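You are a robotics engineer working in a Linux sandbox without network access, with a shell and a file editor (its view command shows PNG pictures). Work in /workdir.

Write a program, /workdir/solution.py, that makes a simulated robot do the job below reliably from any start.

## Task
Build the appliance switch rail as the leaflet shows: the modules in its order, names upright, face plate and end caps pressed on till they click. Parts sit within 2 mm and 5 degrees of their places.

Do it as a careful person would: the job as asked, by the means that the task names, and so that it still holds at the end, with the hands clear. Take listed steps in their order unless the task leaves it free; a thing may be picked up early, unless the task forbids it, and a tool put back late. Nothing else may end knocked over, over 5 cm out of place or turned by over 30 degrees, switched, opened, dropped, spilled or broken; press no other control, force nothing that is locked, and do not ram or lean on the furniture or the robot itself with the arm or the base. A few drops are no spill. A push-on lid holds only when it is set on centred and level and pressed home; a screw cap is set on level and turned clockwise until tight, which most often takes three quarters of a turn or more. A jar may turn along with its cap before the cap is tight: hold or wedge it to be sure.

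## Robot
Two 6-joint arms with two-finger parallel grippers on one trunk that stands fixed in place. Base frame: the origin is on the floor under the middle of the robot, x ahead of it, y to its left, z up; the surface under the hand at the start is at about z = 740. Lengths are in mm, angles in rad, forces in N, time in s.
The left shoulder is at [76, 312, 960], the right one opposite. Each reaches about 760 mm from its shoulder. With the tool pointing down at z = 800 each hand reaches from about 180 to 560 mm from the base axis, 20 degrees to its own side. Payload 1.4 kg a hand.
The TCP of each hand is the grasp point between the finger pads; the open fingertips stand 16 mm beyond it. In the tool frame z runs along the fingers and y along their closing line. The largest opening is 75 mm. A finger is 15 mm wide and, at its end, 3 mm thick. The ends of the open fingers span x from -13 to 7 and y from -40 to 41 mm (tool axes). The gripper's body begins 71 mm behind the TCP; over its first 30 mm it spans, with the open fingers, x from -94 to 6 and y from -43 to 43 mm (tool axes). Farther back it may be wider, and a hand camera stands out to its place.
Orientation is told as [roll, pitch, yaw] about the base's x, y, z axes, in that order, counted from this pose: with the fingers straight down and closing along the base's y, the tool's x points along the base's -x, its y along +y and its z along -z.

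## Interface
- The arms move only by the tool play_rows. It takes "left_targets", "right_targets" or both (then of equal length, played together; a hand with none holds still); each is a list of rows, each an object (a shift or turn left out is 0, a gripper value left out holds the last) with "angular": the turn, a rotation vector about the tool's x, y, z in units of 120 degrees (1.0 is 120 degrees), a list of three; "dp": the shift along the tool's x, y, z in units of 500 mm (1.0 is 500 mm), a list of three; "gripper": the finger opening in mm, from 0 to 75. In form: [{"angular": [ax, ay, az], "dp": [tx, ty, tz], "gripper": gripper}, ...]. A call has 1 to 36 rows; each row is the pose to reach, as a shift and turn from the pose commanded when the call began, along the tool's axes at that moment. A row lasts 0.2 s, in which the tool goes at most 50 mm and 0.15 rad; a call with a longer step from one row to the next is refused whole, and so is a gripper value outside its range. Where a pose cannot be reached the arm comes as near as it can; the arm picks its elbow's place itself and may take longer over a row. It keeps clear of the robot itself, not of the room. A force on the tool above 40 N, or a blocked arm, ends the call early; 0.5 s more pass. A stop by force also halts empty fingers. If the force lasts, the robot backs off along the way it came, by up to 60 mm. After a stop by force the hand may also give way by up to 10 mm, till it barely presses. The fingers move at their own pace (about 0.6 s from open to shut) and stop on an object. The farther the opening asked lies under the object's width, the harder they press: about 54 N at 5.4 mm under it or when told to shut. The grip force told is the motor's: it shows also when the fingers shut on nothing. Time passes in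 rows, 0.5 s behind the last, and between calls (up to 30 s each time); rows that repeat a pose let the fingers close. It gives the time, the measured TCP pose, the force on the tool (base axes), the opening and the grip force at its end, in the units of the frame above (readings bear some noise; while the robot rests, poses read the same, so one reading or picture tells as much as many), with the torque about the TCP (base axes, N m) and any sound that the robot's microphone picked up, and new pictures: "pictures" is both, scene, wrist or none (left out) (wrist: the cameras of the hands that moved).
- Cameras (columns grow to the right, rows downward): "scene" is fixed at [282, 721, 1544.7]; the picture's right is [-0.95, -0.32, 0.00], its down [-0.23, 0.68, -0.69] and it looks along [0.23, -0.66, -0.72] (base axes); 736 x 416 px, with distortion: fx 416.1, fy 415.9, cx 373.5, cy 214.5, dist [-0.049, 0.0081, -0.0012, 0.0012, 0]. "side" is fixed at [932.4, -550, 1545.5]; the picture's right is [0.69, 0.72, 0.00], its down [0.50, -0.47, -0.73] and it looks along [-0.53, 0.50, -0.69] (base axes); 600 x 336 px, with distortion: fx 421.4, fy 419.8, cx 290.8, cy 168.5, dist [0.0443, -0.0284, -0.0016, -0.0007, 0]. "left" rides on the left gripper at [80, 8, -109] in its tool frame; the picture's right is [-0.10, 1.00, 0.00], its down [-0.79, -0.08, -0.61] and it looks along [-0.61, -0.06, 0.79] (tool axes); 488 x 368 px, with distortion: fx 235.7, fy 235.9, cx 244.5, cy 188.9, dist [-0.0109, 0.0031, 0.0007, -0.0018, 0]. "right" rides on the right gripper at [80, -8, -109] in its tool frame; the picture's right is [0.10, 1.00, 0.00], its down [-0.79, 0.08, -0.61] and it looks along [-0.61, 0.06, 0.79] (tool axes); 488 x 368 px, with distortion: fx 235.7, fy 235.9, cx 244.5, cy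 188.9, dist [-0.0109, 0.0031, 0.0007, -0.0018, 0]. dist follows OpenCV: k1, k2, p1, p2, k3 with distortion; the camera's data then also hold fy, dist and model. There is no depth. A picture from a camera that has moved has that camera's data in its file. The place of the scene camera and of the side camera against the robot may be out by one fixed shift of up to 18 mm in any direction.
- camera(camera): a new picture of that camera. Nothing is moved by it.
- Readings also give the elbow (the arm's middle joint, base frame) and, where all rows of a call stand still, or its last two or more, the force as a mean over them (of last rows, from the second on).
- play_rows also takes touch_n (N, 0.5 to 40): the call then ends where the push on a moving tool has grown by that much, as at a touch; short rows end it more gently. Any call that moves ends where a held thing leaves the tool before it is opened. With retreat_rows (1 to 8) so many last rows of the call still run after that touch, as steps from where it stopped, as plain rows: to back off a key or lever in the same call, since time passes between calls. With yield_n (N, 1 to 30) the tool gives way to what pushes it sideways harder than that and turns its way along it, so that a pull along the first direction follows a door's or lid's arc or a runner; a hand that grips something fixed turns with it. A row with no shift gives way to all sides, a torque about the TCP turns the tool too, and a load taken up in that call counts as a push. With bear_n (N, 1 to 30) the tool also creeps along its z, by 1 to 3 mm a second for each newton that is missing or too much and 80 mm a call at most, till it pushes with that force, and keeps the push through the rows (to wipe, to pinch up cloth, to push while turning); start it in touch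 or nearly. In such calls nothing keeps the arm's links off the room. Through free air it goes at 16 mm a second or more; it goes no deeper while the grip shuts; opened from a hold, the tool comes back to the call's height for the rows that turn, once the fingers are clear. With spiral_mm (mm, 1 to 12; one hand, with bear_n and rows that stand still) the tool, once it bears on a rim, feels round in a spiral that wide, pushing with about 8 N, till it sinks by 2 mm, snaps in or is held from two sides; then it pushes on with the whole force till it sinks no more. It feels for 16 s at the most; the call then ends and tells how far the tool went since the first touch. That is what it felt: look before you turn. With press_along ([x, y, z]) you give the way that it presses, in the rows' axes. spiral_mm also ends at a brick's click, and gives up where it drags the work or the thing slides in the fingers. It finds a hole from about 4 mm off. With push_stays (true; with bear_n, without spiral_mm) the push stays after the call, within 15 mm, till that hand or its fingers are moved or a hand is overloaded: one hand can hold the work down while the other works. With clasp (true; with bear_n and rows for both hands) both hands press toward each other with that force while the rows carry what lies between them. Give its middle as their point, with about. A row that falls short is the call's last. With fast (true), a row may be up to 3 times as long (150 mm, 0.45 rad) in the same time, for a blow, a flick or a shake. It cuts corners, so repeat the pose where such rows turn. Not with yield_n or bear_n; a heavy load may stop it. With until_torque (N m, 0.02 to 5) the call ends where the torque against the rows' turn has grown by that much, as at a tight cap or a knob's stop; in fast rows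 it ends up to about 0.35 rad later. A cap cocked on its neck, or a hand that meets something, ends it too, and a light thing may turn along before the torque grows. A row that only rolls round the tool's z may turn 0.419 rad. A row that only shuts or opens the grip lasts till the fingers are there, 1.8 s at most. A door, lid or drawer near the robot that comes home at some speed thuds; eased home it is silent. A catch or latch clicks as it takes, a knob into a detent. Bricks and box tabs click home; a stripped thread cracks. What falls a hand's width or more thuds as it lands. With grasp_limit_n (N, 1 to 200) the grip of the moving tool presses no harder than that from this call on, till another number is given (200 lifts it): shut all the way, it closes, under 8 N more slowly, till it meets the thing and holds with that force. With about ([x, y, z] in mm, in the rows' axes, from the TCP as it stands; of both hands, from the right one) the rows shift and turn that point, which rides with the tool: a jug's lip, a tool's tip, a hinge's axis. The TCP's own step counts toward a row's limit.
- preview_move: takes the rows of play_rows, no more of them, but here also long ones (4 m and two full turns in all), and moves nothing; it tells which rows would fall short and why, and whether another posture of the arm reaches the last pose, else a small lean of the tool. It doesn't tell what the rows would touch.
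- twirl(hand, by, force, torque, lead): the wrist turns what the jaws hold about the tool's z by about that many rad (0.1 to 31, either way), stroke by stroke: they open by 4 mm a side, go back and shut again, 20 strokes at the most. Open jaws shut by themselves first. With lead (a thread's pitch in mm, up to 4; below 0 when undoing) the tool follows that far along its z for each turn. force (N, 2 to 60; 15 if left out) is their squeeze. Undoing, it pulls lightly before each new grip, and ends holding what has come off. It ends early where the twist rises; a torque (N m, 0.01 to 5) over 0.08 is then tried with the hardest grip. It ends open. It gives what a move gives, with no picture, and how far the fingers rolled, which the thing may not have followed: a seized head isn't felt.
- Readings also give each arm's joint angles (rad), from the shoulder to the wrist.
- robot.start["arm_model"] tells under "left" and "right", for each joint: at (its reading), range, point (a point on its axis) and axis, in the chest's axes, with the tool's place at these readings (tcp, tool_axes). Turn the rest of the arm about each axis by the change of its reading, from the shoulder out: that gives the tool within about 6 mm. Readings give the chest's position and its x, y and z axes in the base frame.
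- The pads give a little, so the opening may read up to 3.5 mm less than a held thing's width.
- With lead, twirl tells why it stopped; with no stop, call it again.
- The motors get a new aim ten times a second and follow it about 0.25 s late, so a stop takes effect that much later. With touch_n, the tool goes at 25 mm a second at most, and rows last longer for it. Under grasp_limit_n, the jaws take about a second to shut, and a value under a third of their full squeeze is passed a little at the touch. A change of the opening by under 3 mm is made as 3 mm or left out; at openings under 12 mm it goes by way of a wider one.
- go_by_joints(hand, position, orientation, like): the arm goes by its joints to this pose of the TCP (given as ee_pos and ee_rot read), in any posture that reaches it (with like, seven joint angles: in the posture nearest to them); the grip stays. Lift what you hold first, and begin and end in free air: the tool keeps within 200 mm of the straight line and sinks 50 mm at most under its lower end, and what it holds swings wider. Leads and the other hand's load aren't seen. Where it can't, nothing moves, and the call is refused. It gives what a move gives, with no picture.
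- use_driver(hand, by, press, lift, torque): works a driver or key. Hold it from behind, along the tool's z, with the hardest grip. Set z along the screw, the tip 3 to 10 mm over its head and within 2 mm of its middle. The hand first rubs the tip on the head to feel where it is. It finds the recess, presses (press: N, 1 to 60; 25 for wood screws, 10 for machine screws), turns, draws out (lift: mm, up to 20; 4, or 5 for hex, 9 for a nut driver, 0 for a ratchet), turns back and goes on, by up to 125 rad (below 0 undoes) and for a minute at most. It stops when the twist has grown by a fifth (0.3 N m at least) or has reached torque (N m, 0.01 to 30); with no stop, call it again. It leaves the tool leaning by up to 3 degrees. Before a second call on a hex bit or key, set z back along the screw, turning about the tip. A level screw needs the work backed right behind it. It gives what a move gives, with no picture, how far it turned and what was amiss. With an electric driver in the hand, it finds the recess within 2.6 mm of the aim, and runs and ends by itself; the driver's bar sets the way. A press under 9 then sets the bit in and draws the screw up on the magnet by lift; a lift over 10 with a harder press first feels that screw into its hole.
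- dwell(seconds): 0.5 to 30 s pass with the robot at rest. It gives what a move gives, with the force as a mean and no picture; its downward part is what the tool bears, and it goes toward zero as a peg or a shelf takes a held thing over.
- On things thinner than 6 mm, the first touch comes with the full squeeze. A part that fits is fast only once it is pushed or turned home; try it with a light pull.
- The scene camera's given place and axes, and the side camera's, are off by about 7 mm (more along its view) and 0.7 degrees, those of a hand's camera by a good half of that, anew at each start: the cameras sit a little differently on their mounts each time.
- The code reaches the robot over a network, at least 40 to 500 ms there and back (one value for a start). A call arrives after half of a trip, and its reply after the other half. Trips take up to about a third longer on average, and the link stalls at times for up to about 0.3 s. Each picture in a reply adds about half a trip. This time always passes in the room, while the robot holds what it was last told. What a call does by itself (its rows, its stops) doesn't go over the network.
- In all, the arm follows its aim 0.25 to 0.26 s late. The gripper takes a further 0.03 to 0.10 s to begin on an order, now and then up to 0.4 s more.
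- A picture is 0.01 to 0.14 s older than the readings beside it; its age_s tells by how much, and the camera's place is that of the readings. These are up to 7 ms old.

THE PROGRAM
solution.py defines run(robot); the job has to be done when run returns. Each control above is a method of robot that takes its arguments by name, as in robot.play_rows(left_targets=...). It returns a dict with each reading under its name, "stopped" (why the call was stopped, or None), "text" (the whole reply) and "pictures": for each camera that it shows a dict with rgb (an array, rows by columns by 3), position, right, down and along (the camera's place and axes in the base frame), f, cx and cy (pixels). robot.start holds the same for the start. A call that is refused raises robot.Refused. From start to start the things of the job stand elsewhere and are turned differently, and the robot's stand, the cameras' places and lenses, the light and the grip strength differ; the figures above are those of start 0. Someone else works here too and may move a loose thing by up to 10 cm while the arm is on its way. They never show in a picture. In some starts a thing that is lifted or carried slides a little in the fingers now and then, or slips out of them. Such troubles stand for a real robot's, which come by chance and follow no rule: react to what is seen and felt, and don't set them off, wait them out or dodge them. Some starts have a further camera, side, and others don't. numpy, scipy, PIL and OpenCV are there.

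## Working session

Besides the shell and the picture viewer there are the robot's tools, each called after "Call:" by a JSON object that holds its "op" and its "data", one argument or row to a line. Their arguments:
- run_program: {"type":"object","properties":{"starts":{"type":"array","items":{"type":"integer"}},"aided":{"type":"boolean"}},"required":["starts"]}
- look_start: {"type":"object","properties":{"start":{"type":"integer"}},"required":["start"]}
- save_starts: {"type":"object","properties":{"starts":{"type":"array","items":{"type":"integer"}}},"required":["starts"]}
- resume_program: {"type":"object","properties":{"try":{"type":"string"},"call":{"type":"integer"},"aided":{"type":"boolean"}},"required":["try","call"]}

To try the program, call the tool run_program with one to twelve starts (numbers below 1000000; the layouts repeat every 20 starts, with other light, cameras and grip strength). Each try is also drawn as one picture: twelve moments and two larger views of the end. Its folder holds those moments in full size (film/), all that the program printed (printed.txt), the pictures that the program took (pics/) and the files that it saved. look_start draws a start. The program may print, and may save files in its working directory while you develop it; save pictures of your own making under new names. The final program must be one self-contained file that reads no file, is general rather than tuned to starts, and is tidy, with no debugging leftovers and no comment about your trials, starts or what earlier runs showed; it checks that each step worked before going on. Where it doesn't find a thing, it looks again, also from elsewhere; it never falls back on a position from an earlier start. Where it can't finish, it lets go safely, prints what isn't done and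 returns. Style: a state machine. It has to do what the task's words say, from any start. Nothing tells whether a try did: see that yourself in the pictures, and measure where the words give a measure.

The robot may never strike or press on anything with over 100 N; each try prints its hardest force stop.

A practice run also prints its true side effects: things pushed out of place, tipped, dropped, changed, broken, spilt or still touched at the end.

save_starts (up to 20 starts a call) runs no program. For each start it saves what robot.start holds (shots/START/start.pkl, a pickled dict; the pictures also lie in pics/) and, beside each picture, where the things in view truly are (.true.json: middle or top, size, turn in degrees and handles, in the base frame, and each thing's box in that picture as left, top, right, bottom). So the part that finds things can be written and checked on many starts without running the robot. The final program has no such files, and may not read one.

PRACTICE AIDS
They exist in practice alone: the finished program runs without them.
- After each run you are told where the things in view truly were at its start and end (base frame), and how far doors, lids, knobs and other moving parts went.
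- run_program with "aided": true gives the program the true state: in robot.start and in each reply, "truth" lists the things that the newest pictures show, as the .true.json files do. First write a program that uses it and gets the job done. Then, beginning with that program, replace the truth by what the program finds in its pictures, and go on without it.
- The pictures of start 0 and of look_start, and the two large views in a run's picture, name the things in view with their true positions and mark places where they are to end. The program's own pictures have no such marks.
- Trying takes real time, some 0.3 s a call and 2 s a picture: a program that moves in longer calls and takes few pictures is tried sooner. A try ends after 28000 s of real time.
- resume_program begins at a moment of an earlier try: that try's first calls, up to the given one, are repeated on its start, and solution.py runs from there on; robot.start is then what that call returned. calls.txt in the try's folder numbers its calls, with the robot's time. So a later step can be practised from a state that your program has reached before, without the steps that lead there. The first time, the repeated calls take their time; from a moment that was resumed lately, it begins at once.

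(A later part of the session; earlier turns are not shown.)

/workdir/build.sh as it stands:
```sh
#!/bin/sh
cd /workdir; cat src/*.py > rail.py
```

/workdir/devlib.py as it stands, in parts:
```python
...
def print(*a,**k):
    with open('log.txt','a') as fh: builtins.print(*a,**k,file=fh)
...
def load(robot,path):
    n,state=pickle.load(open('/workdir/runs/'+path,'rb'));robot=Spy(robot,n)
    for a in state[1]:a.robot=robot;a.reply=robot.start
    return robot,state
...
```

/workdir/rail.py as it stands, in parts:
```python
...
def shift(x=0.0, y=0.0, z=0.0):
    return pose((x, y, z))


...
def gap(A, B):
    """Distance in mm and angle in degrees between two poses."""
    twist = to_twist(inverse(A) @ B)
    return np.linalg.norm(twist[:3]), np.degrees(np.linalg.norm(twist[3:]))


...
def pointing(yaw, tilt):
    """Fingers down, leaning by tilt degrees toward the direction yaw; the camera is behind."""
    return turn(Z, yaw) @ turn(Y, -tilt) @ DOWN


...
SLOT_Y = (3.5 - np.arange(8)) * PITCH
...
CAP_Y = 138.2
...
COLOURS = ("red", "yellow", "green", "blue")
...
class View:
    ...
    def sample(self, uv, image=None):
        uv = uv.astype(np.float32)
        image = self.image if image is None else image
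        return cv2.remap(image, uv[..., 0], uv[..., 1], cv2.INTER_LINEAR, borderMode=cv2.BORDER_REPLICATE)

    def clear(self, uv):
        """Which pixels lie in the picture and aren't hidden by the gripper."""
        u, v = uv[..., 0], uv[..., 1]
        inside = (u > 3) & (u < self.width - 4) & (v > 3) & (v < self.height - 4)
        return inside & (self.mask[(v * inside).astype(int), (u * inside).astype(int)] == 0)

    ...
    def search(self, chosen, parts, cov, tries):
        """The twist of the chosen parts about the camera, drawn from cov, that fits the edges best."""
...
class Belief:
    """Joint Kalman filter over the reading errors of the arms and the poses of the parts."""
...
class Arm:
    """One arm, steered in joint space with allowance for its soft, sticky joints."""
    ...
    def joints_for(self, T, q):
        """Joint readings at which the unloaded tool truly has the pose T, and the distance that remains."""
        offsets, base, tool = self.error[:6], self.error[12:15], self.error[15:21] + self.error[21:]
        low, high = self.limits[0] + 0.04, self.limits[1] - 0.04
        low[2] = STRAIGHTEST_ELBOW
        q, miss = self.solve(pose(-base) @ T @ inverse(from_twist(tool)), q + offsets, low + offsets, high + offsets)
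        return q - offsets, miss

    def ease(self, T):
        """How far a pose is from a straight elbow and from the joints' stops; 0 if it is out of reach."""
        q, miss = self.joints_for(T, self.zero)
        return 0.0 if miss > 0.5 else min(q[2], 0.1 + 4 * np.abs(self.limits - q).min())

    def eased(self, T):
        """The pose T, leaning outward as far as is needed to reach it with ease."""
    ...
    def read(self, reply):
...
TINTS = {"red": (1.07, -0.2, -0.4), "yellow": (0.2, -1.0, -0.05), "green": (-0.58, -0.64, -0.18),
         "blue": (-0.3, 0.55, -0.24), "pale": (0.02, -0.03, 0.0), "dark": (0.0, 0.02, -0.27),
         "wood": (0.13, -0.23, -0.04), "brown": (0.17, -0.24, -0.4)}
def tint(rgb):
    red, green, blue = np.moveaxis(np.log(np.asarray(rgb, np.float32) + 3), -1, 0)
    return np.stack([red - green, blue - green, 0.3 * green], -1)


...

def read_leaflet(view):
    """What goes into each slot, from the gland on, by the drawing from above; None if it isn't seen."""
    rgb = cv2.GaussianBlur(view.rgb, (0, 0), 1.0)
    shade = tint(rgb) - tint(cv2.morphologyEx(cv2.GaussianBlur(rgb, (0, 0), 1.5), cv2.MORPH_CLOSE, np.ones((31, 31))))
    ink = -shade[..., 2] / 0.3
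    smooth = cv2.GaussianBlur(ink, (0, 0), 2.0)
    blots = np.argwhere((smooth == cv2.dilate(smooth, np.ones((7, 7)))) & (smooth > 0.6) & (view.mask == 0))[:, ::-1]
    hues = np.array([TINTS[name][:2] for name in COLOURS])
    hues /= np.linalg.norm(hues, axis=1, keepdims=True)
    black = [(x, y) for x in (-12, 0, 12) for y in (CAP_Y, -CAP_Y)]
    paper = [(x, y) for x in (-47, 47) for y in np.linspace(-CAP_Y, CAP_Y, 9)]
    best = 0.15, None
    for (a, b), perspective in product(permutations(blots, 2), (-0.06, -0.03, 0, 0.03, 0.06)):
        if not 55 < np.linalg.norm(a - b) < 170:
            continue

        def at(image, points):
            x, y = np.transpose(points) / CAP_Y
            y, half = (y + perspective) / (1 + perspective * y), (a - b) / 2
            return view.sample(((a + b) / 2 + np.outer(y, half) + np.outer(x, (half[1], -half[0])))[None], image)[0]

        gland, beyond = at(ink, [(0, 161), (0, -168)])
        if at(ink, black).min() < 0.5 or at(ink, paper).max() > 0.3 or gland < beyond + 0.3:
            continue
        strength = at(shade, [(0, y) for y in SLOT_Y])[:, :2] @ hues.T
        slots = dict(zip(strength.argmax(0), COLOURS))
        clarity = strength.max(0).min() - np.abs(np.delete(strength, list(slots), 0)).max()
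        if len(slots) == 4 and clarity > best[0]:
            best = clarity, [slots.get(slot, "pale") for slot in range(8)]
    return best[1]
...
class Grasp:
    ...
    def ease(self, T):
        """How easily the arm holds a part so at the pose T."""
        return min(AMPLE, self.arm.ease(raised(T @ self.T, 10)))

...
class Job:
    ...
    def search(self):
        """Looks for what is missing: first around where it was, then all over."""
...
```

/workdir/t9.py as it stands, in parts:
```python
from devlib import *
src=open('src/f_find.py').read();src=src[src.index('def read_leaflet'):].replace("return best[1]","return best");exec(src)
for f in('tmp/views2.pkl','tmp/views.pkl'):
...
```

```bash
cd /workdir && cat src/g_plan.py src/h_hand.py
```

```text
# --------------------------------------------------------------------------- choosing grasps

# For each kind: the fingertips' place, the hand's yaw, its tilts in order of liking (degrees),
# the part's width there and the opening. All are for the left hand; the right one is its mirror image.
FITTING = {"grid": ((1, 0, 7), 0, (31, 34, 37), 61.1, 75),
           "module": ((0, 0, 35), -90, (10, 5, 14, 0, 18, 21), 30, 46),
           "plate": ((0, 0, 3.5), -90, (12, 16, 20), 54, 70),
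           "cap": ((0, 0, 14.5), -90, (15, 10, 5, 20), 53, 70)}
CARRYING = {"grid": ((1, 56, 7), 0, (33, 36, 39), 61.1, 75),
            "module": ((0, 0, 35), 0, (15, 25, 35), 21, 37),
            "plate": ((-2, 103, 9.5), 0, (33, 36, 39), 43.85, 58),
            "cap": ((0, 0, 16), 0, (15, 25, 35), 23, 39)}
AMPLE, SCANT = 0.85, 0.48


def raised(T, height):
    return shift(z=height) @ T


class Grasp:
    """Where an arm's tool stands in a part's frame, and how wide the part is there."""

    def __init__(self, arm, tip, yaw, tilt, width, opening, cost):
        self.arm, self.tip, self.width, self.opening, self.cost = arm, np.array(tip, float), width, opening, cost
        self.T = pose(tip) @ pointing(yaw, tilt) @ pose(-FINGER_TIP)

    def ease(self, T):
        """How easily the arm holds a part so at the pose T."""
        return min(AMPLE, self.arm.ease(raised(T @ self.T, 10)))

    def free(self, T, others):
        """Whether the open hand keeps off the other parts while the part has the pose T."""
        points = carry(T @ self.T, hand_points(self.opening))
        for other in others:
            local = carry(inverse(other.world), points)
            if np.any(np.all((local > other.shape.low - 1.5) & (local < other.shape.high + 1.5), axis=1)):
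                return False
        return True


def hand_points(opening):
    """Points on the fingers, the gripper's body and the camera, in the tool frame."""
    points = list(product((-94, -70, -45, -20, 6), (-43, -20, 0, 20, 43), (-71, -101)))
    points += product((70, 95), (-25, 0, 25), (-97, -121))
    for z, share, side in product((16.3, 10, 3, -5, -15, -30, -45), np.linspace(0, 1, 5), (1, -1)):
        back, thick = -5.3 - 0.88 * (16.3 - z), np.interp(z, (-53, -11, 16.3), (25, 7.4, 3))
        points.append((6 + share * (back - 6), side * (opening / 2 + thick + share * (3 - thick)), z))
    return points


def grasps(table, kind, arms, turned=0):
    tip, yaw, tilts, width, opening = table[kind]
    return [Grasp(arm, carry(turn(Z, turned), np.multiply(tip, (1, arm.sign, 1))), yaw * arm.sign + turned, tilt, width, opening, 0.025 * rank)
            for arm in arms for rank, tilt in enumerate(tilts)]


class Plan:
    """A part, how to grip it, and where to stand it if it can't go straight to its seat."""

    def __init__(self, merit, part, grasp, spot=None):
        self.merit, self.part, self.grasp, self.spot = merit, part, grasp, spot


def direct_plans(part, seat, arms, others):
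    for grasp in grasps(FITTING, part.kind, arms):
        ease = min(grasp.ease(part.T), grasp.ease(seat))
        if ease > SCANT and grasp.free(part.T, others):
            yield Plan(ease - grasp.cost, part, grasp)


def free_spots(part, others, board):
    """Poses in which the part can stand on the table in front of the board."""
    places = product((170, -170), (0,)) if part.kind in LONG else product((-55, 0, 55, -120, 120), range(-135, 181, 45))
    spots = [board.T @ shift(-BOARD_HALF[0] - 53, y, TABLE_Z - BOARD_Z) @ turn(Z, yaw) for y, yaw in places]
    return [spot for spot in spots if not any(overlap(Part(part.kind, spot), other, 15) for other in others)]


def relay_plans(part, seat, arms, others, board):
    """Ways to stand the part on a free spot, such that it can be fitted from there."""
    def usable(choice, T):
        eases = [(grasp.ease(T), grasp) for grasp in choice if grasp.free(T, others)]
        return [(ease, grasp) for ease, grasp in eases if ease > STRAIGHTEST_ELBOW]

    firsts = usable([grasp for table in (FITTING, CARRYING) for turned in (0, 180) for grasp in grasps(table, part.kind, arms, turned)], part.T)
    seconds = [grasp for grasp in grasps(FITTING, part.kind, arms) if grasp.ease(seat) > SCANT]
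    for spot in free_spots(part, others, board):
        onward = max((ease - grasp.cost for ease, grasp in usable(seconds, spot)), default=0)
        if onward > EASY:
            distance, angle = gap(part.T, spot)
            for ease, grasp in firsts:
                ease = min(ease, grasp.ease(spot))
                if ease > STRAIGHTEST_ELBOW and grasp.free(spot, others):
                    yield Plan(ease + onward - grasp.cost - distance / 5000 - angle / 1000, part, grasp, spot)


# --------------------------------------------------------------------------- handling

FAINT_MATCH = 0.5


def travel(arm, goal, height, grip=None):
    """Goes to goal by way of the given height of the TCP."""
    def over(T):
        return arm.eased(raised(T, max(0.0, height - T[2, 3])))

    waypoints = [over(T) for T in (arm.tool, goal) if T[2, 3] < height - 3]
    if arm.held and arm.tool[2, 3] < height - 30:
        waypoints.insert(0, arm.eased(raised(arm.tool, 14)))
    if np.linalg.norm(arm.tool[:2, 3] - goal[:2, 3]) < 10 and gap(arm.tool, goal)[1] < 15:
        waypoints = []
    arm.move(*waypoints, arm.eased(goal), grip=grip)


def back_off(arm, height=35):
    arm.move(arm.eased(raised(arm.tool, height)), pace=14)
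    arm.settle()


def home_in(arm, goal, tolerance, part):
    """Moves and looks till the tool is at goal(), which each look may change."""
    for _ in range(4):
        arm.move(goal(), pace=14)
        view = arm.look()
        if part.match < FAINT_MATCH:
            raise Lost(part)
        distance, angle = gap(arm.tool, goal())
        if distance < tolerance and angle < 1.5:
            break
    if distance > tolerance + 2.5:
        raise Trouble(f"the {arm.side} hand doesn't get into place with the {part.name}")
    return view


def approach(arm, part, grasp):
    """Brings the open hand over a part and returns the picture from there."""
    travel(arm, raised(part.T @ grasp.T, 35), 860, grip=grasp.opening)
    view = arm.look()
    if part.match < FAINT_MATCH:
        raise Lost(part)
    if gap(arm.tool, raised(part.T @ grasp.T, 35))[0] > 5:
        view = home_in(arm, lambda: arm.eased(raised(part.T @ grasp.T, 25)), 3.0, part)
    return view


def take(arm, part, grasp):
    """Lowers the hand onto a part and grips it."""
    home_in(arm, lambda: part.T @ grasp.T, 2.2, part)
    arm.grip(0)
    if abs(arm.opening - grasp.width + 1) > 3.5:
        raise Trouble(f"the fingers didn't close on the {part.name}")
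    held = inverse(arm.tool) @ part.T
    closing = held[:3, :3] @ grasp.T[:3, 1]
    middle = carry(held, grasp.tip)
    part.T = shift(y=-middle[1]) @ about(middle, pose(R=rotation(np.cross(closing, Y)))) @ held
    part.holder, arm.held, arm.clicked = arm, part, False
    arm.belief.enter(part, in_grip(part, 0.4, 0.6, 0.4, 0.8))


def bring(arm, T, clearance):
    """Carries the held part to the pose T, its underside at the height clearance on the way."""
    part = arm.held
    travel(arm, T @ inverse(part.T), clearance + arm.tool[2, 3] - part.world[2, 3])
    arm.belief.loosen(part, in_grip(part, 0.1, 0.8, 0.2, 1.2))
    arm.look()


def hover(arm, goal, tolerance):
    """Holds the part at goal() over the rail, and makes sure that the rail is there."""
    part = arm.held
    home_in(arm, lambda: goal() @ inverse(part.T), tolerance, part)
    rail = [other for other in arm.belief.parts if other.kind == "trough" or other.base]
    if mean_match(rail) < FAINT_MATCH:
        raise Lost(next(other for other in rail if not other.base))


def let_go(arm, opening, rest):
    """Opens the fingers and backs off; the part stays on a level support at the height of the pose rest."""
    part, now = arm.held, arm.held.world
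    part.T, part.holder, arm.held = shift(now[0, 3], now[1, 3], rest[2, 3]) @ turn(Z, heading(now)), None, None
    arm.belief.enter(part, spread6(1.0, 0.2, 0.1, np.degrees(0.7 / part.shape.radius)))
    arm.grip(opening)
    back_off(arm)
    arm.look()


def lead_part(arm, stages, pushed=(0, 0, 0)):
    """Leads the held part through (pose, force, rows) stages."""
    part = arm.held
    start, pushed = part.world, np.asarray(pushed, float)
    poses, forces = [], []
    for T, force, rows in stages:
        for share in np.arange(1, rows + 1) / rows:
            now = blend(start, T, share)
            poses.append(now @ inverse(part.T))
            push = pushed + (force - pushed) * share
            forces.append(np.r_[push, np.cross(carry(poses[-1], FINGER_TIP) - poses[-1][:3, 3], push)])
        start, pushed = T, force
    arm.follow(poses, forces)


def cornered(mouth, corner, back, height, roll, pitch):
    """A part's pose with its corner lowest, drawn back from the mouth's corner by (x, y) mm."""
    side = np.sign(corner)
    lean = turn(Y, side[0] * roll) @ turn(X, -side[1] * pitch)
    return mouth @ shift(-side[0] * back[0], -side[1] * back[1], height) @ about(corner, lean)


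def set_down(arm, T, opening):
    """Stands the held part on the table."""
    part = arm.held
    bring(arm, raised(T, 15), 825)
    lead_part(arm, [(raised(T, 2), 0 * Z, 3), (raised(T, -2), -1.5 * Z, 3), (raised(T, -2), -1.5 * Z, 1)])
    lead_part(arm, [(part.world, 0 * Z, 2)])
    let_go(arm, opening, T)


def fit_grid(arm, seat, end):
    """Dips one corner of the grid into the trough, draws it against the walls and levels it."""
    corner = np.array([23.5, 125 * arm.sign, 0])

    def at(back, height, roll, pitch):
        return cornered(seat() @ shift(z=GRID_SINK), corner, back, height, roll, pitch)

    bring(arm, at((4, 5), 30, 0, 0), 810)
    hover(arm, lambda: at((4, 5), 5, 8, 1.2), 2.0)
    across, along = (seat()[:3, :3] * np.sign(corner)).T[:2]
    lead_part(arm, [(at((4, 5), -5, 8, 1.2), -1.5 * Z, 5), (at((4, 0), -5, 8, 1.2), 4 * along - 1.5 * Z, 5),
                    (at((4, 0), -5, 8, -0.3), 4 * along - 2 * Z, 4), (at((0, 0), -5, 8, 0), 3 * (across + along) - 2 * Z, 5),
                    (at((0, 0), -6, 0, 0), 3 * (across + along - Z), 5), (seat(), -7 * Z, 4), (seat(), -Z, 4)])


def fit_module(arm, seat, end):
    """Dips one corner of the module into its window, draws it into the window's corner and levels it."""
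    corner = np.array([-17.6, 10.7 * arm.sign, 0])

    def at(back, height, roll, pitch):
        return cornered(seat() @ shift(z=MODULE_SINK), corner, (back, back), height, roll, pitch)

    bring(arm, at(4.5, 24, 6, 9), 822)
    hover(arm, lambda: at(4.5, 5, 6, 9), 1.8)
    inward = seat()[:3, :3] @ np.sign(corner)
    lead_part(arm, [(at(4.5, -4, 6, 9), -1.5 * Z, 4), (at(4, -4, 6, 9), -2 * Z, 1), (at(0, -5, 6, 9), 2.5 * inward - 2 * Z, 5),
                    (at(0, -8, 4, 6), 2 * inward - 2 * Z, 3), (at(0, -12, 0, 0), inward - 2 * Z, 3),
                    (seat(), -2 * Z, 4), (seat(), -6 * Z, 2), (seat(), -Z, 3)])


def fit_plate(arm, seat, end):
    """Leans the plate so that the near edges of its windows slip down beside the modules' heads first."""
    def at(back, height, roll):
        return seat() @ shift(-back, 0, 12.2 + height) @ about((-15.7, 0, 11.5), turn(Y, -roll))

    bring(arm, at(2.5, 22, 8), 822)
    hover(arm, lambda: at(2.5, 4, 8), 1.2)
    across, along = seat()[:3, :2].T
    touching = at(2.5, -3, 8)
    lead_part(arm, [(at(2.5, -2, 8), -Z, 4), (touching, 2.5 * along - 2 * Z, 3), (touching, -2.5 * along - 2 * Z, 6),
                    (touching, 2.5 * along - 2 * Z, 6), (touching, -2 * Z, 3), (at(0, -4, 8), 3 * across - 2 * Z, 5),
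                    (at(0, -6, 0), 2 * across - 3 * Z, 5), (seat(), -3 * Z, 4)])


def fit_cap(arm, seat, end):
    """Stands the cap on its pins and zigzags it along the face plate's end till they drop into their holes."""
    def at(back, out, height):
        return seat() @ shift(back, out * end, PIN_LONG + height)

    bring(arm, at(4, 1.5, 20), 822)
    hover(arm, lambda: at(4, 1.5, 5), 2.0)
    across, outward = seat()[:3, 0], end * seat()[:3, 1]
    zigzag = [(at(back, 1.75 * side - 0.25, -3), 2 * side * outward - 0.7 * across - 2.5 * Z, 4)
              for back, side in zip(range(4, -5, -1), cycle((-1, 1)))]
    lead_part(arm, [(at(4, 1.5, -2), -Z, 4), *zigzag, (at(0, 0, -5), -2.5 * Z, 4), (at(0, 0, -9), -3 * Z, 4)])


def press_home(arm):
    """Pushes the held part down till it clicks, then eases off."""
    part, pushed = arm.held, -18 * Z
    lead_part(arm, [(part.world, pushed, 8), (part.world, pushed, 2)], -3 * Z)
    if not arm.clicked:
        arm.bear(29)
        pushed = -25 * Z
    lead_part(arm, [(part.world, 0 * Z, 6), (part.world, 0 * Z, 1)], pushed)
```

```bash
cd /workdir && cat src/i_job.py; cat devlib.py; cat dev_solution.py
```

```text
# --------------------------------------------------------------------------- the job

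FIT = {"grid": fit_grid, "module": fit_module, "plate": fit_plate, "cap": fit_cap}
SEAT_Z = {"grid": TROUGH_HIGH - GRID_SINK, "module": TROUGH_HIGH - GRID_SINK + GRID_HIGH - MODULE_SINK,
          "plate": TROUGH_HIGH, "cap": TROUGH_HIGH - PIN_LONG}
# For each kind, long ones first: the least match that counts as found, and the height of its rack on the board.
FINDING = {"trough": (0.74, 0), "grid": (0.62, 8), "plate": (0.66, 8), "module": (0.46, 0), "cap": (0.75, 2)}
# Places of the TCP in the board's frame, y toward the arm's own side, and the hand's tilt in degrees.
OVERVIEW = (-150, 20, 175, 24)
VIEWPOINTS = [(-165, 250, 200, 24), (-110, 300, 150, 22), OVERVIEW]
MORE_VIEWPOINTS = [(-70, 340, 140, 24), (-120, 170, 150, 20), (-90, 0, 150, 28), (-200, 100, 170, 12), (-200, 330, 170, 12)]
LEAFLET_VIEWS = [("left", -20), ("right", -80), ("left", 40), ("left", -60), ("left", 100), ("right", -150), ("left", 170)]
MOST_SETBACKS = 10


class GiveUp(Exception):
    """The job can't be finished."""


class Step:
    """A part of some kind and colour that belongs at y along the trough."""

    def __init__(self, kind, colour, y=0.0):
        self.kind, self.colour, self.y = kind, colour, y
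        self.name, self.place = name_of(kind, colour), shift(0, y, SEAT_Z[kind])


class Job:
    """The state machine: each state is a method that returns the next state."""

    def __init__(self, robot):
        self.robot, self.belief = robot, Belief()
        self.arms = [Arm(robot, side, self.belief) for side in ("left", "right")]
        self.board = self.plan = self.trouble = self.gland = self.steps = self.last_seen = None
        self.missing, self.setbacks = list(KIT), 0

    def run(self):
        state = self.find_board
        while state:
            try:
                state = state()
            except (Trouble, self.robot.Refused) as trouble:
                print(f"Setback: {trouble}")
                self.trouble = trouble
                self.setbacks += 1
                state = self.recover if self.setbacks <= MOST_SETBACKS else self.give_up
            except GiveUp as reason:
                print(f"Giving up: {reason}")
                state = self.give_up

    # ----- helpers

    @property
    def trough(self):
        return next(part for part in self.belief.parts if part.kind == "trough")

    @property
    def fitted(self):
        return [part for part in self.belief.parts if part.base]

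    def others(self, part=None):
        return [other for other in self.belief.parts if other not in (part, self.board)]

    def seat(self, step):
        return self.trough.T @ step.place

    def park(self, arm):
        rest = shift(330, 330 * arm.sign, 960) @ pointing(0, 0)
        if gap(arm.tool, rest)[0] > 40:
            travel(arm, rest, 900)

    def use(self, arm):
        """Makes room for an arm."""
        if arm is not self.arm:
            self.park(self.arm)
        self.arm = arm
        arm.settle()
        return arm

    def look_from(self, arm, x, y, z, tilt):
        travel(self.use(arm), self.board.T @ shift(x, y * arm.sign, z) @ pointing(0, tilt), 880, grip=None if arm.held else 75)
        return arm.look()

    def discover(self, views, x, y, half, astray):
        """Takes in the missing parts that the pictures show around a place in the board's frame."""
        for kind, (least, rack) in FINDING.items():
            if all(kind != wanted for wanted, _ in self.missing):
                continue
            found = []
            for view, height in product(views, {rack, 0, TABLE_Z - BOARD_Z} if astray else [rack]):
                high = 1.5 if height > 0 else 0.3
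                for part in candidates(view, kind, np.eye(4), self.board.T @ shift(x, y, height), half, self.others(), high):
                    on_board = np.all(np.abs((inverse(self.board.T) @ part.T)[:2, 3]) < BOARD_HALF)
                    if part.match > least and on_board == (height >= 0):
                        found.append((part, high))
            for part, high in sorted(found, key=lambda entry: -entry[0].match):
                if (kind, part.colour) in self.missing and not any(overlap(part, other, -3) for other in self.others()):
                    self.missing.remove((kind, part.colour))
                    self.belief.enter(part, spread6(3.0, high, 0.2, np.degrees(2.5 / part.shape.radius)))
            if kind in LONG and any(kind == wanted for wanted, _ in self.missing):
                break
        self.belief.observe(self.arm, views[-1])
        if self.gland is None and ("trough", "pale") not in self.missing:
            self.gland = gland_side(views, self.trough)

    def lose(self, part):
        self.last_seen = (inverse(self.board.T) @ part.world)[:2, 3]
        if part.holder:
            part.T, part.holder.held, part.holder = part.world, None, None
        self.belief.forget(part)
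        self.missing.append((part.kind, part.colour))

    def best_plan(self, step):
        """The best way to bring a fitting part to its seat, or else nearer to it."""
        parts = [part for part in self.others() if (part.kind, part.colour) == (step.kind, step.colour) and not part.base]
        seat = self.seat(step)
        plans = [plan for part in parts for plan in direct_plans(part, seat, self.arms, self.others(part))]
        plans = plans or [plan for part in parts for plan in relay_plans(part, seat, self.arms, self.others(part), self.board)]
        if not plans:
            raise GiveUp(f"no hand can get at the {step.name}")
        return max(plans, key=lambda plan: plan.merit)

    # ----- states

    def find_board(self):
        pictures = self.robot.start["pictures"]
        for name in ("scene", "side", "scene"):
            if name in pictures:
                fit, T = find_board(View(pictures[name]))
                if fit > 0.35:
                    self.board = Part("board", T)
                    self.belief.anchor(self.board, self.arms, 14, 1.2)
                    return self.survey
                for arm in self.arms:
                    self.park(self.use(arm))
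                pictures = {**pictures, **self.robot.camera(camera="scene")["pictures"]}
        raise GiveUp("the board with the kit isn't to be seen")

    def survey(self):
        views = [self.look_from(arm, *viewpoint) for arm in self.arms[::-1] for viewpoint in VIEWPOINTS]
        self.discover(views, 0, 0, np.add(BOARD_HALF, 10), False)
        return self.choose

    def search(self):
        """Looks for what is missing: first around where it was, then all over."""
        if self.last_seen is not None:
            x, y = self.last_seen
            for dx, dy in ((-40, 0), (-70, 90), (-70, -90), (-130, 0)):
                arm = self.arms[int(y + dy < -30)]
                view = self.look_from(arm, np.clip(x + dx, -240, -50), np.clip(y + dy, -400, 400) * arm.sign, 135, 14)
                self.discover([view], x, y, (170, 170), True)
                if not self.missing:
                    return self.choose
        for viewpoint in MORE_VIEWPOINTS + VIEWPOINTS:
            views = [self.look_from(arm, *viewpoint) for arm in self.arms]
            self.discover(views, -50, 0, np.add(BOARD_HALF, 100), True)
            if not self.missing:
                return self.choose
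        raise GiveUp("can't find: " + ", ".join(name_of(*thing) for thing in self.missing))

    def read_leaflet(self):
        for side, y in LEAFLET_VIEWS:
            arm = self.use(self.arms[side == "right"])
            travel(arm, self.board.T @ shift(100, y, 130) @ pointing(0, 55), 880, grip=75)
            order = read_leaflet(arm.snap())
            if order:
                modules = [Step("module", colour, y * self.gland) for colour, y in zip(order, SLOT_Y)]
                modules.sort(key=lambda step: step.colour not in COLOURS)
                self.steps = [Step("grid", "dark"), *modules, Step("plate", "pale"), Step("cap", "dark", CAP_Y), Step("cap", "dark", -CAP_Y)]
                return self.choose
        raise GiveUp("the leaflet can't be read")

    def choose(self):
        if self.missing:
            return self.search
        if self.steps is None:
            return self.read_leaflet
        if not self.steps:
            return self.inspect
        if self.plan and self.plan.part.holder:
            self.use(self.plan.grasp.arm)
            return self.fit if self.plan.spot is None else self.put_aside
        if not self.fitted:
            # Later the rail would be in the way of a far reach for the face plate.
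            self.plan = self.best_plan(next(step for step in self.steps if step.kind == "plate"))
            if self.plan.spot is not None:
                return self.pick
        self.plan = self.best_plan(self.steps[0])
        return self.pick

    def pick(self):
        part, grasp = self.plan.part, self.plan.grasp
        arm = self.use(grasp.arm)
        view = approach(arm, part, grasp)
        if part.kind == "module":
            if colour_of(view, part, self.belief.parts) in set(COLOURS) - {part.colour}:
                raise Lost(part)
            if part.colour in COLOURS and upside_down(view, Part("module", part.T @ turn(Z, 90 - 90 * self.gland))):
                part.T = part.T @ turn(Z, 180)
                self.belief.enter(part, spread6(1.5, 0.3, 0.2, 2))
                return self.choose
        take(arm, part, grasp)
        return self.fit if self.plan.spot is None else self.put_aside

    def put_aside(self):
        set_down(self.arm, self.plan.spot, self.plan.grasp.opening)
        return self.choose

    def fit(self):
        arm, step, part = self.arm, self.steps[0], self.plan.part
        FIT[step.kind](arm, lambda: self.seat(step), np.sign(step.y))
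        arm.look(touching=True)
        off = to_twist(inverse(self.seat(step)) @ part.world)
        if not arm.clicked and (off[2] > (5 if step.kind == "cap" else 4) or np.linalg.norm(off[:2]) > 5):
            raise Trouble(f"the {step.name} didn't go in")
        return self.press if step.kind in ("plate", "cap") else self.release

    def press(self):
        if not self.arm.clicked:
            press_home(self.arm)
        if not self.arm.clicked:
            raise Trouble(f"the {self.steps[0].name} didn't click")
        return self.release

    def release(self):
        self.belief.loosen(self.trough, spread6(0.5, 0, 0, 0.1))
        let_go(self.arm, 42 if self.steps[0].kind == "module" else self.plan.grasp.opening, self.seat(self.steps[0]))
        return self.check

    def check(self):
        """Makes sure that the part has stayed in its seat, if need be from a second viewpoint."""
        step, part = self.steps[0], self.plan.part

        def seated():
            distance, angle = gap(part.T, self.seat(step))
            return part.match > FAINT_MATCH and distance < 4 and angle < 6

        if not seated():
            self.belief.loosen(part, nudged(part))
            self.look_from(self.arm, *OVERVIEW)
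            if not seated() and not self.arm.clicked:
                raise Lost(part)
        self.belief.attach(part, self.trough, self.steps.pop(0).place)
        self.setbacks, self.arm.clicked = 0, False
        return self.choose

    def inspect(self):
        self.look_from(self.arm, *OVERVIEW)
        doubtful = [part.name for part in self.fitted if part.seen > 20 and part.match < FAINT_MATCH]
        self.park(self.arm)
        print("The rail is built." + (f" Not seen clearly in place: {', '.join(doubtful)}." if doubtful else ""))

    def recover(self):
        """Backs away from what went wrong and takes the work up again."""
        arm, held = self.arm, self.arm.held
        lost, self.trouble = self.trouble.part if isinstance(self.trouble, Lost) else None, None
        if arm.clicked:
            return self.release if held else self.check
        if held and arm.opening < self.plan.grasp.width - 6:
            self.lose(held)
        elif lost and lost.kind == "trough" and self.fitted:
            self.belief.loosen(lost, spread6(8, 0, 0, 2))
        elif lost and lost is not held:
            self.lose(lost)
        elif held and self.setbacks > 1:
            self.belief.loosen(held, nudged(held) / 4)
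        if not arm.held and self.plan:
            arm.grip(self.plan.grasp.opening)
        if arm.tool[2, 3] < 870:
            back_off(arm, 40)
        arm.settle()
        if self.setbacks % 3 == 0:
            self.belief.loosen(arm, np.diag((0.1 * ERROR_SPREAD) ** 2))
            self.look_from(arm, *OVERVIEW)
        return self.choose if self.gland else self.survey

    def give_up(self):
        """Stands a held part on the table, clears the hands and tells what is left."""
        for arm in self.arms:
            try:
                if arm.held:
                    grasp = self.plan.grasp
                    spots = free_spots(arm.held, self.others(arm.held), self.board)
                    set_down(self.use(arm), max(spots, key=grasp.ease, default=arm.held.world), grasp.opening)
                self.park(arm)
            except (Trouble, self.robot.Refused) as trouble:
                print(f"The {arm.side} hand isn't clear: {trouble}")
        left = ["the whole rail"] if self.steps is None else [step.name for step in self.steps]
        print("Not done: " + (", ".join(left) or "the last look"))


def run(robot):
    Job(robot).run()
import pickle,os,time,numpy as np,cv2
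from rail import *
import rail,builtins
def print(*a,**k):
    with open('log.txt','a') as fh: builtins.print(*a,**k,file=fh)
if os.getcwd()=='/workdir': print=builtins.print
np.set_printoptions(precision=1,suppress=True,linewidth=200)
def overlay(view,parts,sc=2):
    im=cv2.resize(cv2.cvtColor((255*(view.rgb/255.)**.7).astype(np.uint8),cv2.COLOR_RGB2BGR),None,fx=sc,fy=sc,interpolation=cv2.INTER_CUBIC)
    for b in parts:
        i=view.visible(b,parts)
        if not len(i):continue
        for u in view.project(carry(b.world,b.shape.points[i])):cv2.circle(im,tuple(np.round(((u+.5)*sc-.5)*16).astype(int)),10,(255,0,255) if b.holder else (0,255,0),-1,cv2.LINE_AA,4)
    return cv2.rotate(im,cv2.ROTATE_180)
def truth_world(B):
    P={}
    def add(n,k,x,y,z,cov):
        P[n]=Part(k,shift(x,y,z));B.enter(P[n],cov)
    add('board','board',568,45,752,spread6(1,.1,.01,.1))
    add('trough','trough',484,45,752,spread6(1,.2,.05,.2));add('grid','grid',571,45,760,spread6(1,.3,.1,.3));add('plate','plate',656,45,760,spread6(1,.3,.1,.3))
    for n,x,y in[('red',493,-225),('fuse1',493,250),('blue',568,415),('fuse2',493,380),('yellow',493,315),('fuse3',568,-325),('green',493,-160),('fuse4',493,-290)]:add(n,'module',x,y,752,spread6(1,.2,.2,1))
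    add('capL','cap',493,445,754,spread6(1,.5,.5,1));add('capR','cap',493,-355,754,spread6(1,.5,.5,1))
    return P
def tw(T):
    t=to_twist(T);return np.r_[t[:3],np.degrees(t[3:])]
class Spy:
    """wraps the robot: counts calls, prints sounds"""
    def __init__(s,robot,n=0): s._r=robot;s.start=robot.start;s.Refused=robot.Refused;s.n=n;s.last=robot.start;s.truth={};pickle.dump(dict(robot.start),open('start.pkl','wb'))
    def __getattr__(s,k):
        if k.startswith('_'): raise AttributeError(k)
        f=getattr(s._r,k)
        def g(**kw):
            r=f(**kw);s.n+=1;s.last=r
            with open('replies.pkl','ab') as fh: pickle.dump((s.n,k,kw,{a:b for a,b in r.items() if a!='pictures'}),fh)
            for t in r.get('truth') or []:
                s.truth[t['name']]=t
            for line in r['text'].split('\n'):
                if 'sound' in line or 'click' in line or 'thud' in line or 'heard' in line: print('   [call',s.n,']',line[:200])
            if r['stopped']:print('   [call',s.n,'] STOPPED',r['stopped'])
            return r
        return g
def save(name,state,arms):
    rb=arms[0].robot;keep=[a.reply for a in arms]
    for a in arms:a.robot=None;a.reply=None
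    pickle.dump((rb.n,state),open(f'ck_{name}.pkl','wb'));print('CHECKPOINT',name,'after call',rb.n)
    for a,k in zip(arms,keep):a.robot=rb;a.reply=k
_look=Arm.look
def look(self,*a,**k):
    before=self.tool.copy();t=time.process_time();view=_look(self,*a,**k);n=self.robot.n
    parts=[p for p in self.belief.parts if p.holder in(None,self)]
    print(f'look {n} {self.side} corr',tw(inverse(before)@self.tool),' '.join(f'{p.name.split()[0] if p.kind=="module" else p.kind}:{p.seen}/{p.match:.2f}' for p in parts if p.seen>15),f'cpu {time.process_time()-t:.1f}')
    cv2.imwrite(f'o{n:03d}.jpg',overlay(view,parts),[cv2.IMWRITE_JPEG_QUALITY,88])
    return view
Arm.look=look
def replies(run):
    out=[];fh=open(f'/workdir/runs/{run}/replies.pkl','rb')
    while True:
        try:out.append(pickle.load(fh))
        except EOFError:return out
def load(robot,path):
    n,state=pickle.load(open('/workdir/runs/'+path,'rb'));robot=Spy(robot,n)
    for a in state[1]:a.robot=robot;a.reply=robot.start
    return robot,state
def tr_(robot,name,near=None):
    ts=[t for t in robot.last.get('truth') or [] if name in t['name']]
    if near is not None and ts: ts=[min(ts,key=lambda t:np.linalg.norm(np.array(t['centre'])-near))]
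    return [(t['centre'],t['yaw']+90,t['tilt'],t['foot_top_z']) for t in ts]
class Replay:
    """plays back the replies of a run, whatever is asked"""
    class Refused(Exception):pass
    def __init__(s,run):
        import glob,json
        s.log=replies(run);s.n=0;s.last=None
        s.start=pickle.load(open('/workdir/runs/%s/start.pkl'%run if os.path.exists('/workdir/runs/%s/start.pkl'%run) else '/workdir/shots/%s/start.pkl'%run.split('start')[1],'rb'))
        s.pics=[f for f in sorted(glob.glob(f'/workdir/runs/{run}/pics/*.png'),key=lambda f:int(f.split('/')[-1].split('_')[0])) if '/000_' not in f]
    def __getattr__(s,k):
        if k.startswith('_'): raise AttributeError(k)
        def g(**kw):
            import json
            n,name,kw0,r=s.log[s.n];s.n+=1;assert name==k,(name,k,n)
            if k=='camera':
                f=s.pics.pop(0);d=json.load(open(f[:-3]+'json'));d['rgb']=cv2.imread(f)[...,::-1].copy();r=dict(r,pictures={kw['camera']:d})
            return r
        return g

class DevJob(Job):
    first='find_board'
    def find_board(s):
        return Job.find_board(s) if s.first=='find_board' else getattr(s,s.first)
def _wrap(name):
    f=getattr(Job,name)
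    def g(s):
        rb=s.robot;t=time.process_time()
        if name=='choose' and rb.n:
            keep=[a.reply for a in s.arms];s.robot=None
            for a in s.arms:a.robot=a.reply=None
            tr,s.trouble=s.trouble,None
            pickle.dump((rb.n,s),open(f'ck{rb.n:03d}.pkl','wb'));s.robot=rb;s.trouble=tr
            for a,k in zip(s.arms,keep):a.robot=rb;a.reply=k
        print(f'## {name} call {rb.n} t={rb.last.get("time_s")}', s.steps[0].name if s.steps else '')
        if name=='recover':print('   TROUBLE',s.trouble)
        if name in('release','press','recover') and s.arm.held and s.steps:print('   off',tw(inverse(s.seat(s.steps[0]))@s.arm.held.world),'clicked',s.arm.clicked,'open',s.arm.opening)
        r=f(s)
        if name=='choose' and r==s.pick:
            p=s.plan;print(f'   plan {p.part.name} {p.grasp.arm.side} merit {p.merit:.2f} cost {p.grasp.cost:.3f} at',tw(inverse(s.board.T)@p.part.T)+(568,45,752,0,0,0),'' if p.spot is None else tw(inverse(s.board.T)@p.spot)+(568,45,752,0,0,0),f'cpu {time.process_time()-t:.1f}')
        if name in('survey','search'):print('   missing',s.missing,'gland',s.gland,[(p.name,(tw(inverse(s.board.T)@p.T)+(568,45,752,0,0,0))[[0,1,2,5]].round().tolist(),round(float(p.match),2)) for p in s.others() if p not in s.fitted],f'cpu {time.process_time()-t:.1f}')
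        return r
    g.__name__=name;return g
for _n in'survey search read_leaflet choose pick put_aside fit press release inspect recover give_up'.split():setattr(DevJob,_n,_wrap(_n))
def dev_run(robot,ck=None):
    if ck:
        n,job=pickle.load(open('/workdir/runs/'+ck,'rb'));robot=Spy(robot,n);job.robot=robot;job.first='choose'
        for a in job.arms:a.robot=robot;a.reply=robot.start
    else:job=DevJob(Spy(robot))
    job.run()
_check=Job.check
def check(s):
    step,part=s.steps[0],s.plan.part
    print('   after',tw(inverse(s.seat(step))@part.T),part.seen,round(float(part.match),2));return _check(s)
DevJob.check=check
_inspect=DevJob.inspect
def inspect(s):
    r=_inspect(s)
    print('   final',' '.join(f'{p.name[:3]}:{p.seen}/{p.match:.2f}' for p in s.fitted))
    return r
DevJob.inspect=inspect

# ---- event record for offline re-filtering
EV=dict(list=None,quiet=0,file=None)
def ev(*e):
    if EV['quiet']:return
    if EV['list'] is not None:EV['list'].append(e)
    elif os.getcwd()!='/workdir':
        with open('events.pkl','ab') as fh:pickle.dump(e,fh)
def armstate(a):return a.side,a.q.copy(),a.slack.copy(),a.load.copy(),a.opening
def pid(p):
    if not hasattr(p,'uid'):p.uid=int(time.time()*1e6)%10**12+id(p)%997
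    return p.uid
_l2=Arm.look
def look(self,*a,**k):
    EV['quiet']+=1
    try:v=_l2(self,*a,**k)
    finally:EV['quiet']-=1
    pic=dict(rgb=cv2.imencode('.png',v.rgb)[1],f=v.focal[0],fy=v.focal[1],cx=v.centre[0]+.5,cy=v.centre[1]+.5,dist=v.dist)
    job=EV.get('job');ev('look',self.robot.n,armstate(self),pic,bool(k.get('touching')),(job.steps[0].kind,job.steps[0].y) if job and job.steps else None)
    return v
Arm.look=look
_enter,_loosen,_forget=Belief.enter,Belief.loosen,Belief.forget
def enter(s,t,cov):
    import sys
    who=sys._getframe(1).f_code.co_name;job=EV.get('job')
    if isinstance(t,Part) and job:ev('enter',who,pid(t),t.kind,t.colour,t.T.copy(),cov,armstate(job.arm),job.plan and (job.plan.grasp.T,job.plan.grasp.tip),job.steps[0].y if job.plan and job.plan.spot is None and job.steps else None)
    _enter(s,t,cov)
def loosen(s,t,cov):
    import sys
    if isinstance(t,Part):ev('loosen',sys._getframe(1).f_code.co_name,pid(t),cov)
    _loosen(s,t,cov)
Belief.enter,Belief.loosen=enter,loosen
_run=Job.run
def jobrun(s):EV['job']=s;_run(s)
Job.run=jobrun
def events(run):
    out=[];fh=open(f'/workdir/runs/{run}/events.pkl','rb')
    while True:
        try:out.append(pickle.load(fh))
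        except EOFError:return out
import sys;sys.path.insert(0,'/workdir')
from devlib import *
def run(robot): dev_run(robot)
```

```bash
cd /workdir && cp -r src tmp/src025 && python - <<'EOF'
import re
p='src/f_find.py';s=open(p).read()
i=s.index('def read_leaflet(view):')
s=s[:i]+'''def leaflet_drawing():
    """How dark the leaflet draws the rail from above, and the map from this picture's pixels to mm."""
    x, y = np.meshgrid(np.arange(-48, 49.0, 3), np.arange(-180, 190.0, 3), indexing="ij")
    body = (np.abs(x) < 26) & (np.abs(y) < 151)
    caps, gland = body & (np.abs(y) > 126), (np.abs(x) < 8) & (np.abs(y - 161) < 10)
    ink = (0.45 * body + 0.55 * caps + gland).astype(np.float32)
    return cv2.GaussianBlur(ink, (0, 0), 1.0), np.array([[0, 3, -48], [3, 0, -180], [0, 0, 1.0]])


def mapped(H, points):
    return cv2.perspectiveTransform(np.array([points], float), H)


def find_drawing(view, ink):
    """The map from the rail's mm to the pixels of its drawing on the leaflet; None unless all of it is in view."""
    smooth = cv2.GaussianBlur(ink, (0, 0), 2.0)
    blots = np.argwhere((smooth == cv2.dilate(smooth, np.ones((7, 7)))) & (smooth > 0.6) & (view.mask == 0))[:, ::-1]
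    template, to_mm = leaflet_drawing()
    border, slots = list(product((-45, 45), np.linspace(-170, 170, 11))), list(product([0], SLOT_Y))
    best = 0.9, None
    for a, b in permutations(blots, 2):
        along = (a - b) / (2 * CAP_Y)
        H = np.r_[np.c_[(along[1], -along[0]), along, (a + b) / 2], [Z]]
        paper, drawn = (view.sample(mapped(H, points), ink) for points in (border, slots))
        if 55 < np.linalg.norm(a - b) < 170 and np.median(paper) < 0.1 and drawn.min() > 0.2:
            try:
                fit, H = cv2.findTransformECC(template, ink, (H @ to_mm).astype(np.float32), cv2.MOTION_HOMOGRAPHY,
                                              (cv2.TERM_CRITERIA_COUNT | cv2.TERM_CRITERIA_EPS, 30, 1e-4), None, 1)
            except cv2.error:
                continue
            H = H @ np.linalg.inv(to_mm)
            if fit > best[0] and view.clear(mapped(H, border)).all():
                best = fit, H
    return best[1]


def read_leaflet(view):
    """What goes into each slot, from the gland on; None if the picture doesn't show it clearly."""
    rgb = cv2.GaussianBlur(view.rgb, (0, 0), 1.0)
    shade = tint(rgb) - tint(cv2.morphologyEx(cv2.GaussianBlur(rgb, (0, 0), 1.5), cv2.MORPH_CLOSE, np.ones((31, 31))))
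    ink = -shade[..., 2] / 0.3
    H = find_drawing(view, ink)
    if H is None:
        return None
    hues = np.array([TINTS[name][:2] for name in COLOURS])
    hues /= np.linalg.norm(hues, axis=1, keepdims=True)
    strength = view.sample(mapped(H, [(0, y) for y in SLOT_Y]), shade)[0][:, :2] @ hues.T
    slots = dict(zip(strength.argmax(0), COLOURS))
    clarity = strength.max(0).min() - np.abs(np.delete(strength, list(slots), 0)).max()
    gland, far_end = view.sample(mapped(H, [(0, 161), (0, -161)]), ink)[0]
    if len(slots) < len(COLOURS) or clarity < 0.25 or gland < far_end + 0.5:
        return None
    return [slots.get(slot, "pale") for slot in range(len(SLOT_Y))]
'''
open(p,'w').write(s)
EOF
./build.sh
cat > lf4.py <<'EOF'
import pickle,time,collections
from rail import *
c=collections.Counter();tm=0
for f,v in pickle.load(open('tmp/leaf.pkl','rb')):
    t=time.process_time();r=read_leaflet(v);tm=max(tm,time.process_time()-t)
    k='none' if r is None else 'ok' if r==['red','pale','blue','pale','yellow','pale','green','pale'] else 'BAD'
    l=bool(v.T[2,2]>-0.15 and v.T[0,2]>.95)
    c[k,l]+=1
    if l and k!='ok':print(f,k)
print(c,tm)
EOF
python lf4.py; ls shots | head -30; python - <<'EOF'
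import json,glob
for s in range(20):
    for f in glob.glob(f'/workdir/shots/{s}/pics/*scene*.true.json'):
        d=json.load(open(f));d=d if isinstance(d,list) else d.get('things',d)
        for t in d:
            if 'leaf' in t['name'] or 'sheet' in t['name'] or 'card' in t['name']:print(s,t['name'],t.get('centre'),t.get('yaw'),t.get('size'))
EOF
```

```text
runs/019_start101/pics/023_left.json none
runs/024_start401/pics/023_left.json none
runs/025_start421/pics/023_left.json none
Counter({('none', False): 568, ('ok', True): 51, ('ok', False): 15, ('none', True): 3}) 2.7098371550000024
0
1
10
11
12
13
14
15
16
17
18
19
2
20
23
25
27
29
3
30
32
33
34
36
38
39
4
5
6
7
```

```bash
cd /workdir && ls shots/1 shots/1/pics; python - <<'EOF'
import json,glob
f=glob.glob('/workdir/shots/1/**/*scene*.true.json',recursive=True)[0]
d=json.load(open(f));print(type(d),[t['name'] for t in (d if isinstance(d,list) else d['things'])])
EOF
ls runs/025_start421/pics | head -40 | tr '\n' ' '
```

```text
shots/1:
pics
start.pkl

shots/1/pics:
000_left.json
000_left.png
000_left.true.json
000_right.json
000_right.png
000_right.true.json
000_scene.json
000_scene.png
000_scene.true.json
000_side.json
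000_side.png
000_side.true.json
<class 'dict'> ['module grid', 'red hob module', 'white fuse module', 'blue fridge module', 'white fuse module', 'yellow hood module', 'white fuse module', 'green washer module', 'white fuse module', 'face plate', 'end cap', 'end cap', 'aluminium trough', 'switch kit board']
000_left.json 000_left.png 000_right.json 000_right.png 000_scene.json 000_scene.png 000_side.json 000_side.png 005_right.json 005_right.png 007_right.json 007_right.png 010_right.json 010_right.png 015_left.json 015_left.png 017_left.json 017_left.png 020_left.json 020_left.png 023_left.json 023_left.png 025_left.json 025_left.png 028_left.json 028_left.png 030_left.json 030_left.png 032_left.json 032_left.png 035_left.json 035_left.png 039_left.json 039_left.png 045_left.json 045_left.png 048_left.json 048_left.png 050_left.json 050_left.png 
```

View /workdir/runs/025_start421/pics/023_left.png

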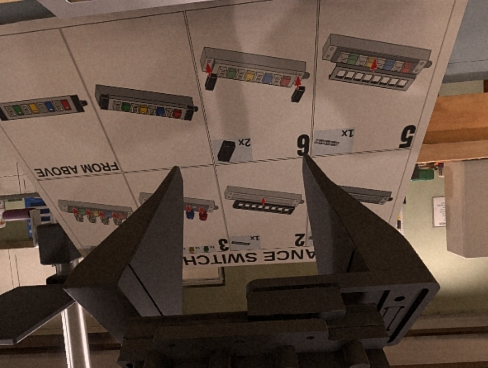

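```bash
cd /workdir && cat > lf5.py <<'EOF'
import pickle,time,collections,re
from rail import *
out={}
for f,v in pickle.load(open('tmp/leaf.pkl','rb')):
    if not (v.T[2,2]>-0.15 and v.T[0,2]>.95):continue
    rgb = cv2.GaussianBlur(v.rgb, (0, 0), 1.0)
    shade = tint(rgb) - tint(cv2.morphologyEx(cv2.GaussianBlur(rgb, (0, 0), 1.5), cv2.MORPH_CLOSE, np.ones((31, 31))))
    H=find_drawing(v,-shade[...,2]/.3)
    if H is None:continue
    s=int(re.search(r'start(\d+)',f).group(1))%20
    out.setdefault(s,(mapped(H,[(0,170),(0,-170)])[0].round().ravel(),v.T[:3,3].round()))
for s in sorted(out):print(s,*out[s])
EOF
python lf5.py
```

```text
0 [207. 104. 100. 116.] [547.  49. 856.]
1 [199. 116.  98. 103.] [529.  23. 889.]
2 [206. 114. 122. 121.] [535.  38. 880.]
3 [182. 118.  80. 129.] [542.  46. 859.]
4 [138. 111.  61. 123.] [531.  24. 883.]
5 [155. 115.  74. 123.] [535.  41. 878.]
6 [214. 102. 136. 110.] [537.  34. 872.]
7 [163. 106.  68. 112.] [534.  27. 881.]
8 [260. 102. 172. 108.] [533.  28. 881.]
9 [193.  94. 111. 100.] [540.  38. 875.]
10 [200. 109. 111. 117.] [537.  31. 878.]
11 [238. 100. 153. 110.] [536.  20. 889.]
12 [146. 137.  56. 146.] [543.  22. 859.]
13 [287.  96. 194. 105.] [541.  28. 864.]
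14 [160. 108.  65. 117.] [537.  35. 870.]
15 [243.  91. 143. 100.] [529.  23. 885.]
16 [269.  98. 174. 108.] [533.  33. 878.]
17 [258. 101. 174. 112.] [534.  31. 878.]
18 [160. 101.  88. 107.] [540.  34. 862.]
19 [255.  95. 161. 105.] [530.  30. 884.]
```

```bash
cd /workdir && cat > lf6.py <<'EOF'
import pickle
from rail import *
class R: start=pickle.load(open('shots/1/start.pkl','rb'))
B=Belief();arms={s:Arm(R,s,B) for s in('left','right')}
for side,y,yaw,tilt in [('left',-20,0,55),('left',-20,-14,55),('left',-20,-14,58),('left',-20,-30,58),('left',-20,-32,62),('left',20,8,62),('left',0,-10,62),('right',-80,0,58),('right',-80,10,58),('right',-150,-10,55),('left',130,0,55),('left',130,10,55)]:
    T=shift(668,45+y,882)@pointing(yaw,tilt);a=arms[side];q,m=a.joints_for(T,a.zero)
    print(side,y,yaw,tilt,round(a.ease(T),2),np.round(q,2),np.round(gap(T,a.eased(T)),1))
EOF
python lf6.py
```

```text
left -20 0 55 0.74 [0.51 1.13 0.74 0.38 1.98 0.31] [0. 0.]
left -20 -14 55 0.91 [0.46 1.05 0.91 0.24 1.75 0.13] [0. 0.]
left -20 -14 58 1.02 [0.46 1.01 1.02 0.11 1.76 0.12] [0. 0.]
left -20 -30 58 1.04 [ 0.4   1.    1.04  0.1   1.47 -0.06] [0. 0.]
left -20 -32 62 1.16 [ 0.39  0.96  1.16 -0.05  1.43 -0.08] [0. 0.]
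left 20 8 62 1.1 [0.48 0.98 1.1  0.07 2.11 0.32] [0. 0.]
left 0 -10 62 1.2 [ 0.45  0.94  1.2  -0.06  1.81  0.13] [0. 0.]
right -80 0 58 0.94 [0.5  1.04 0.94 0.21 1.99 0.28] [0. 0.]
right -80 10 58 1.04 [0.46 0.99 1.04 0.11 1.81 0.16] [0. 0.]
right -150 -10 55 1.03 [0.41 0.97 1.03 0.27 2.04 0.36] [0. 0.]
left 130 0 55 1.32 [0.25 0.82 1.32 0.05 1.77 0.14] [0. 0.]
left 130 10 55 1.25 [0.28 0.86 1.25 0.12 1.94 0.27] [0. 0.]
```

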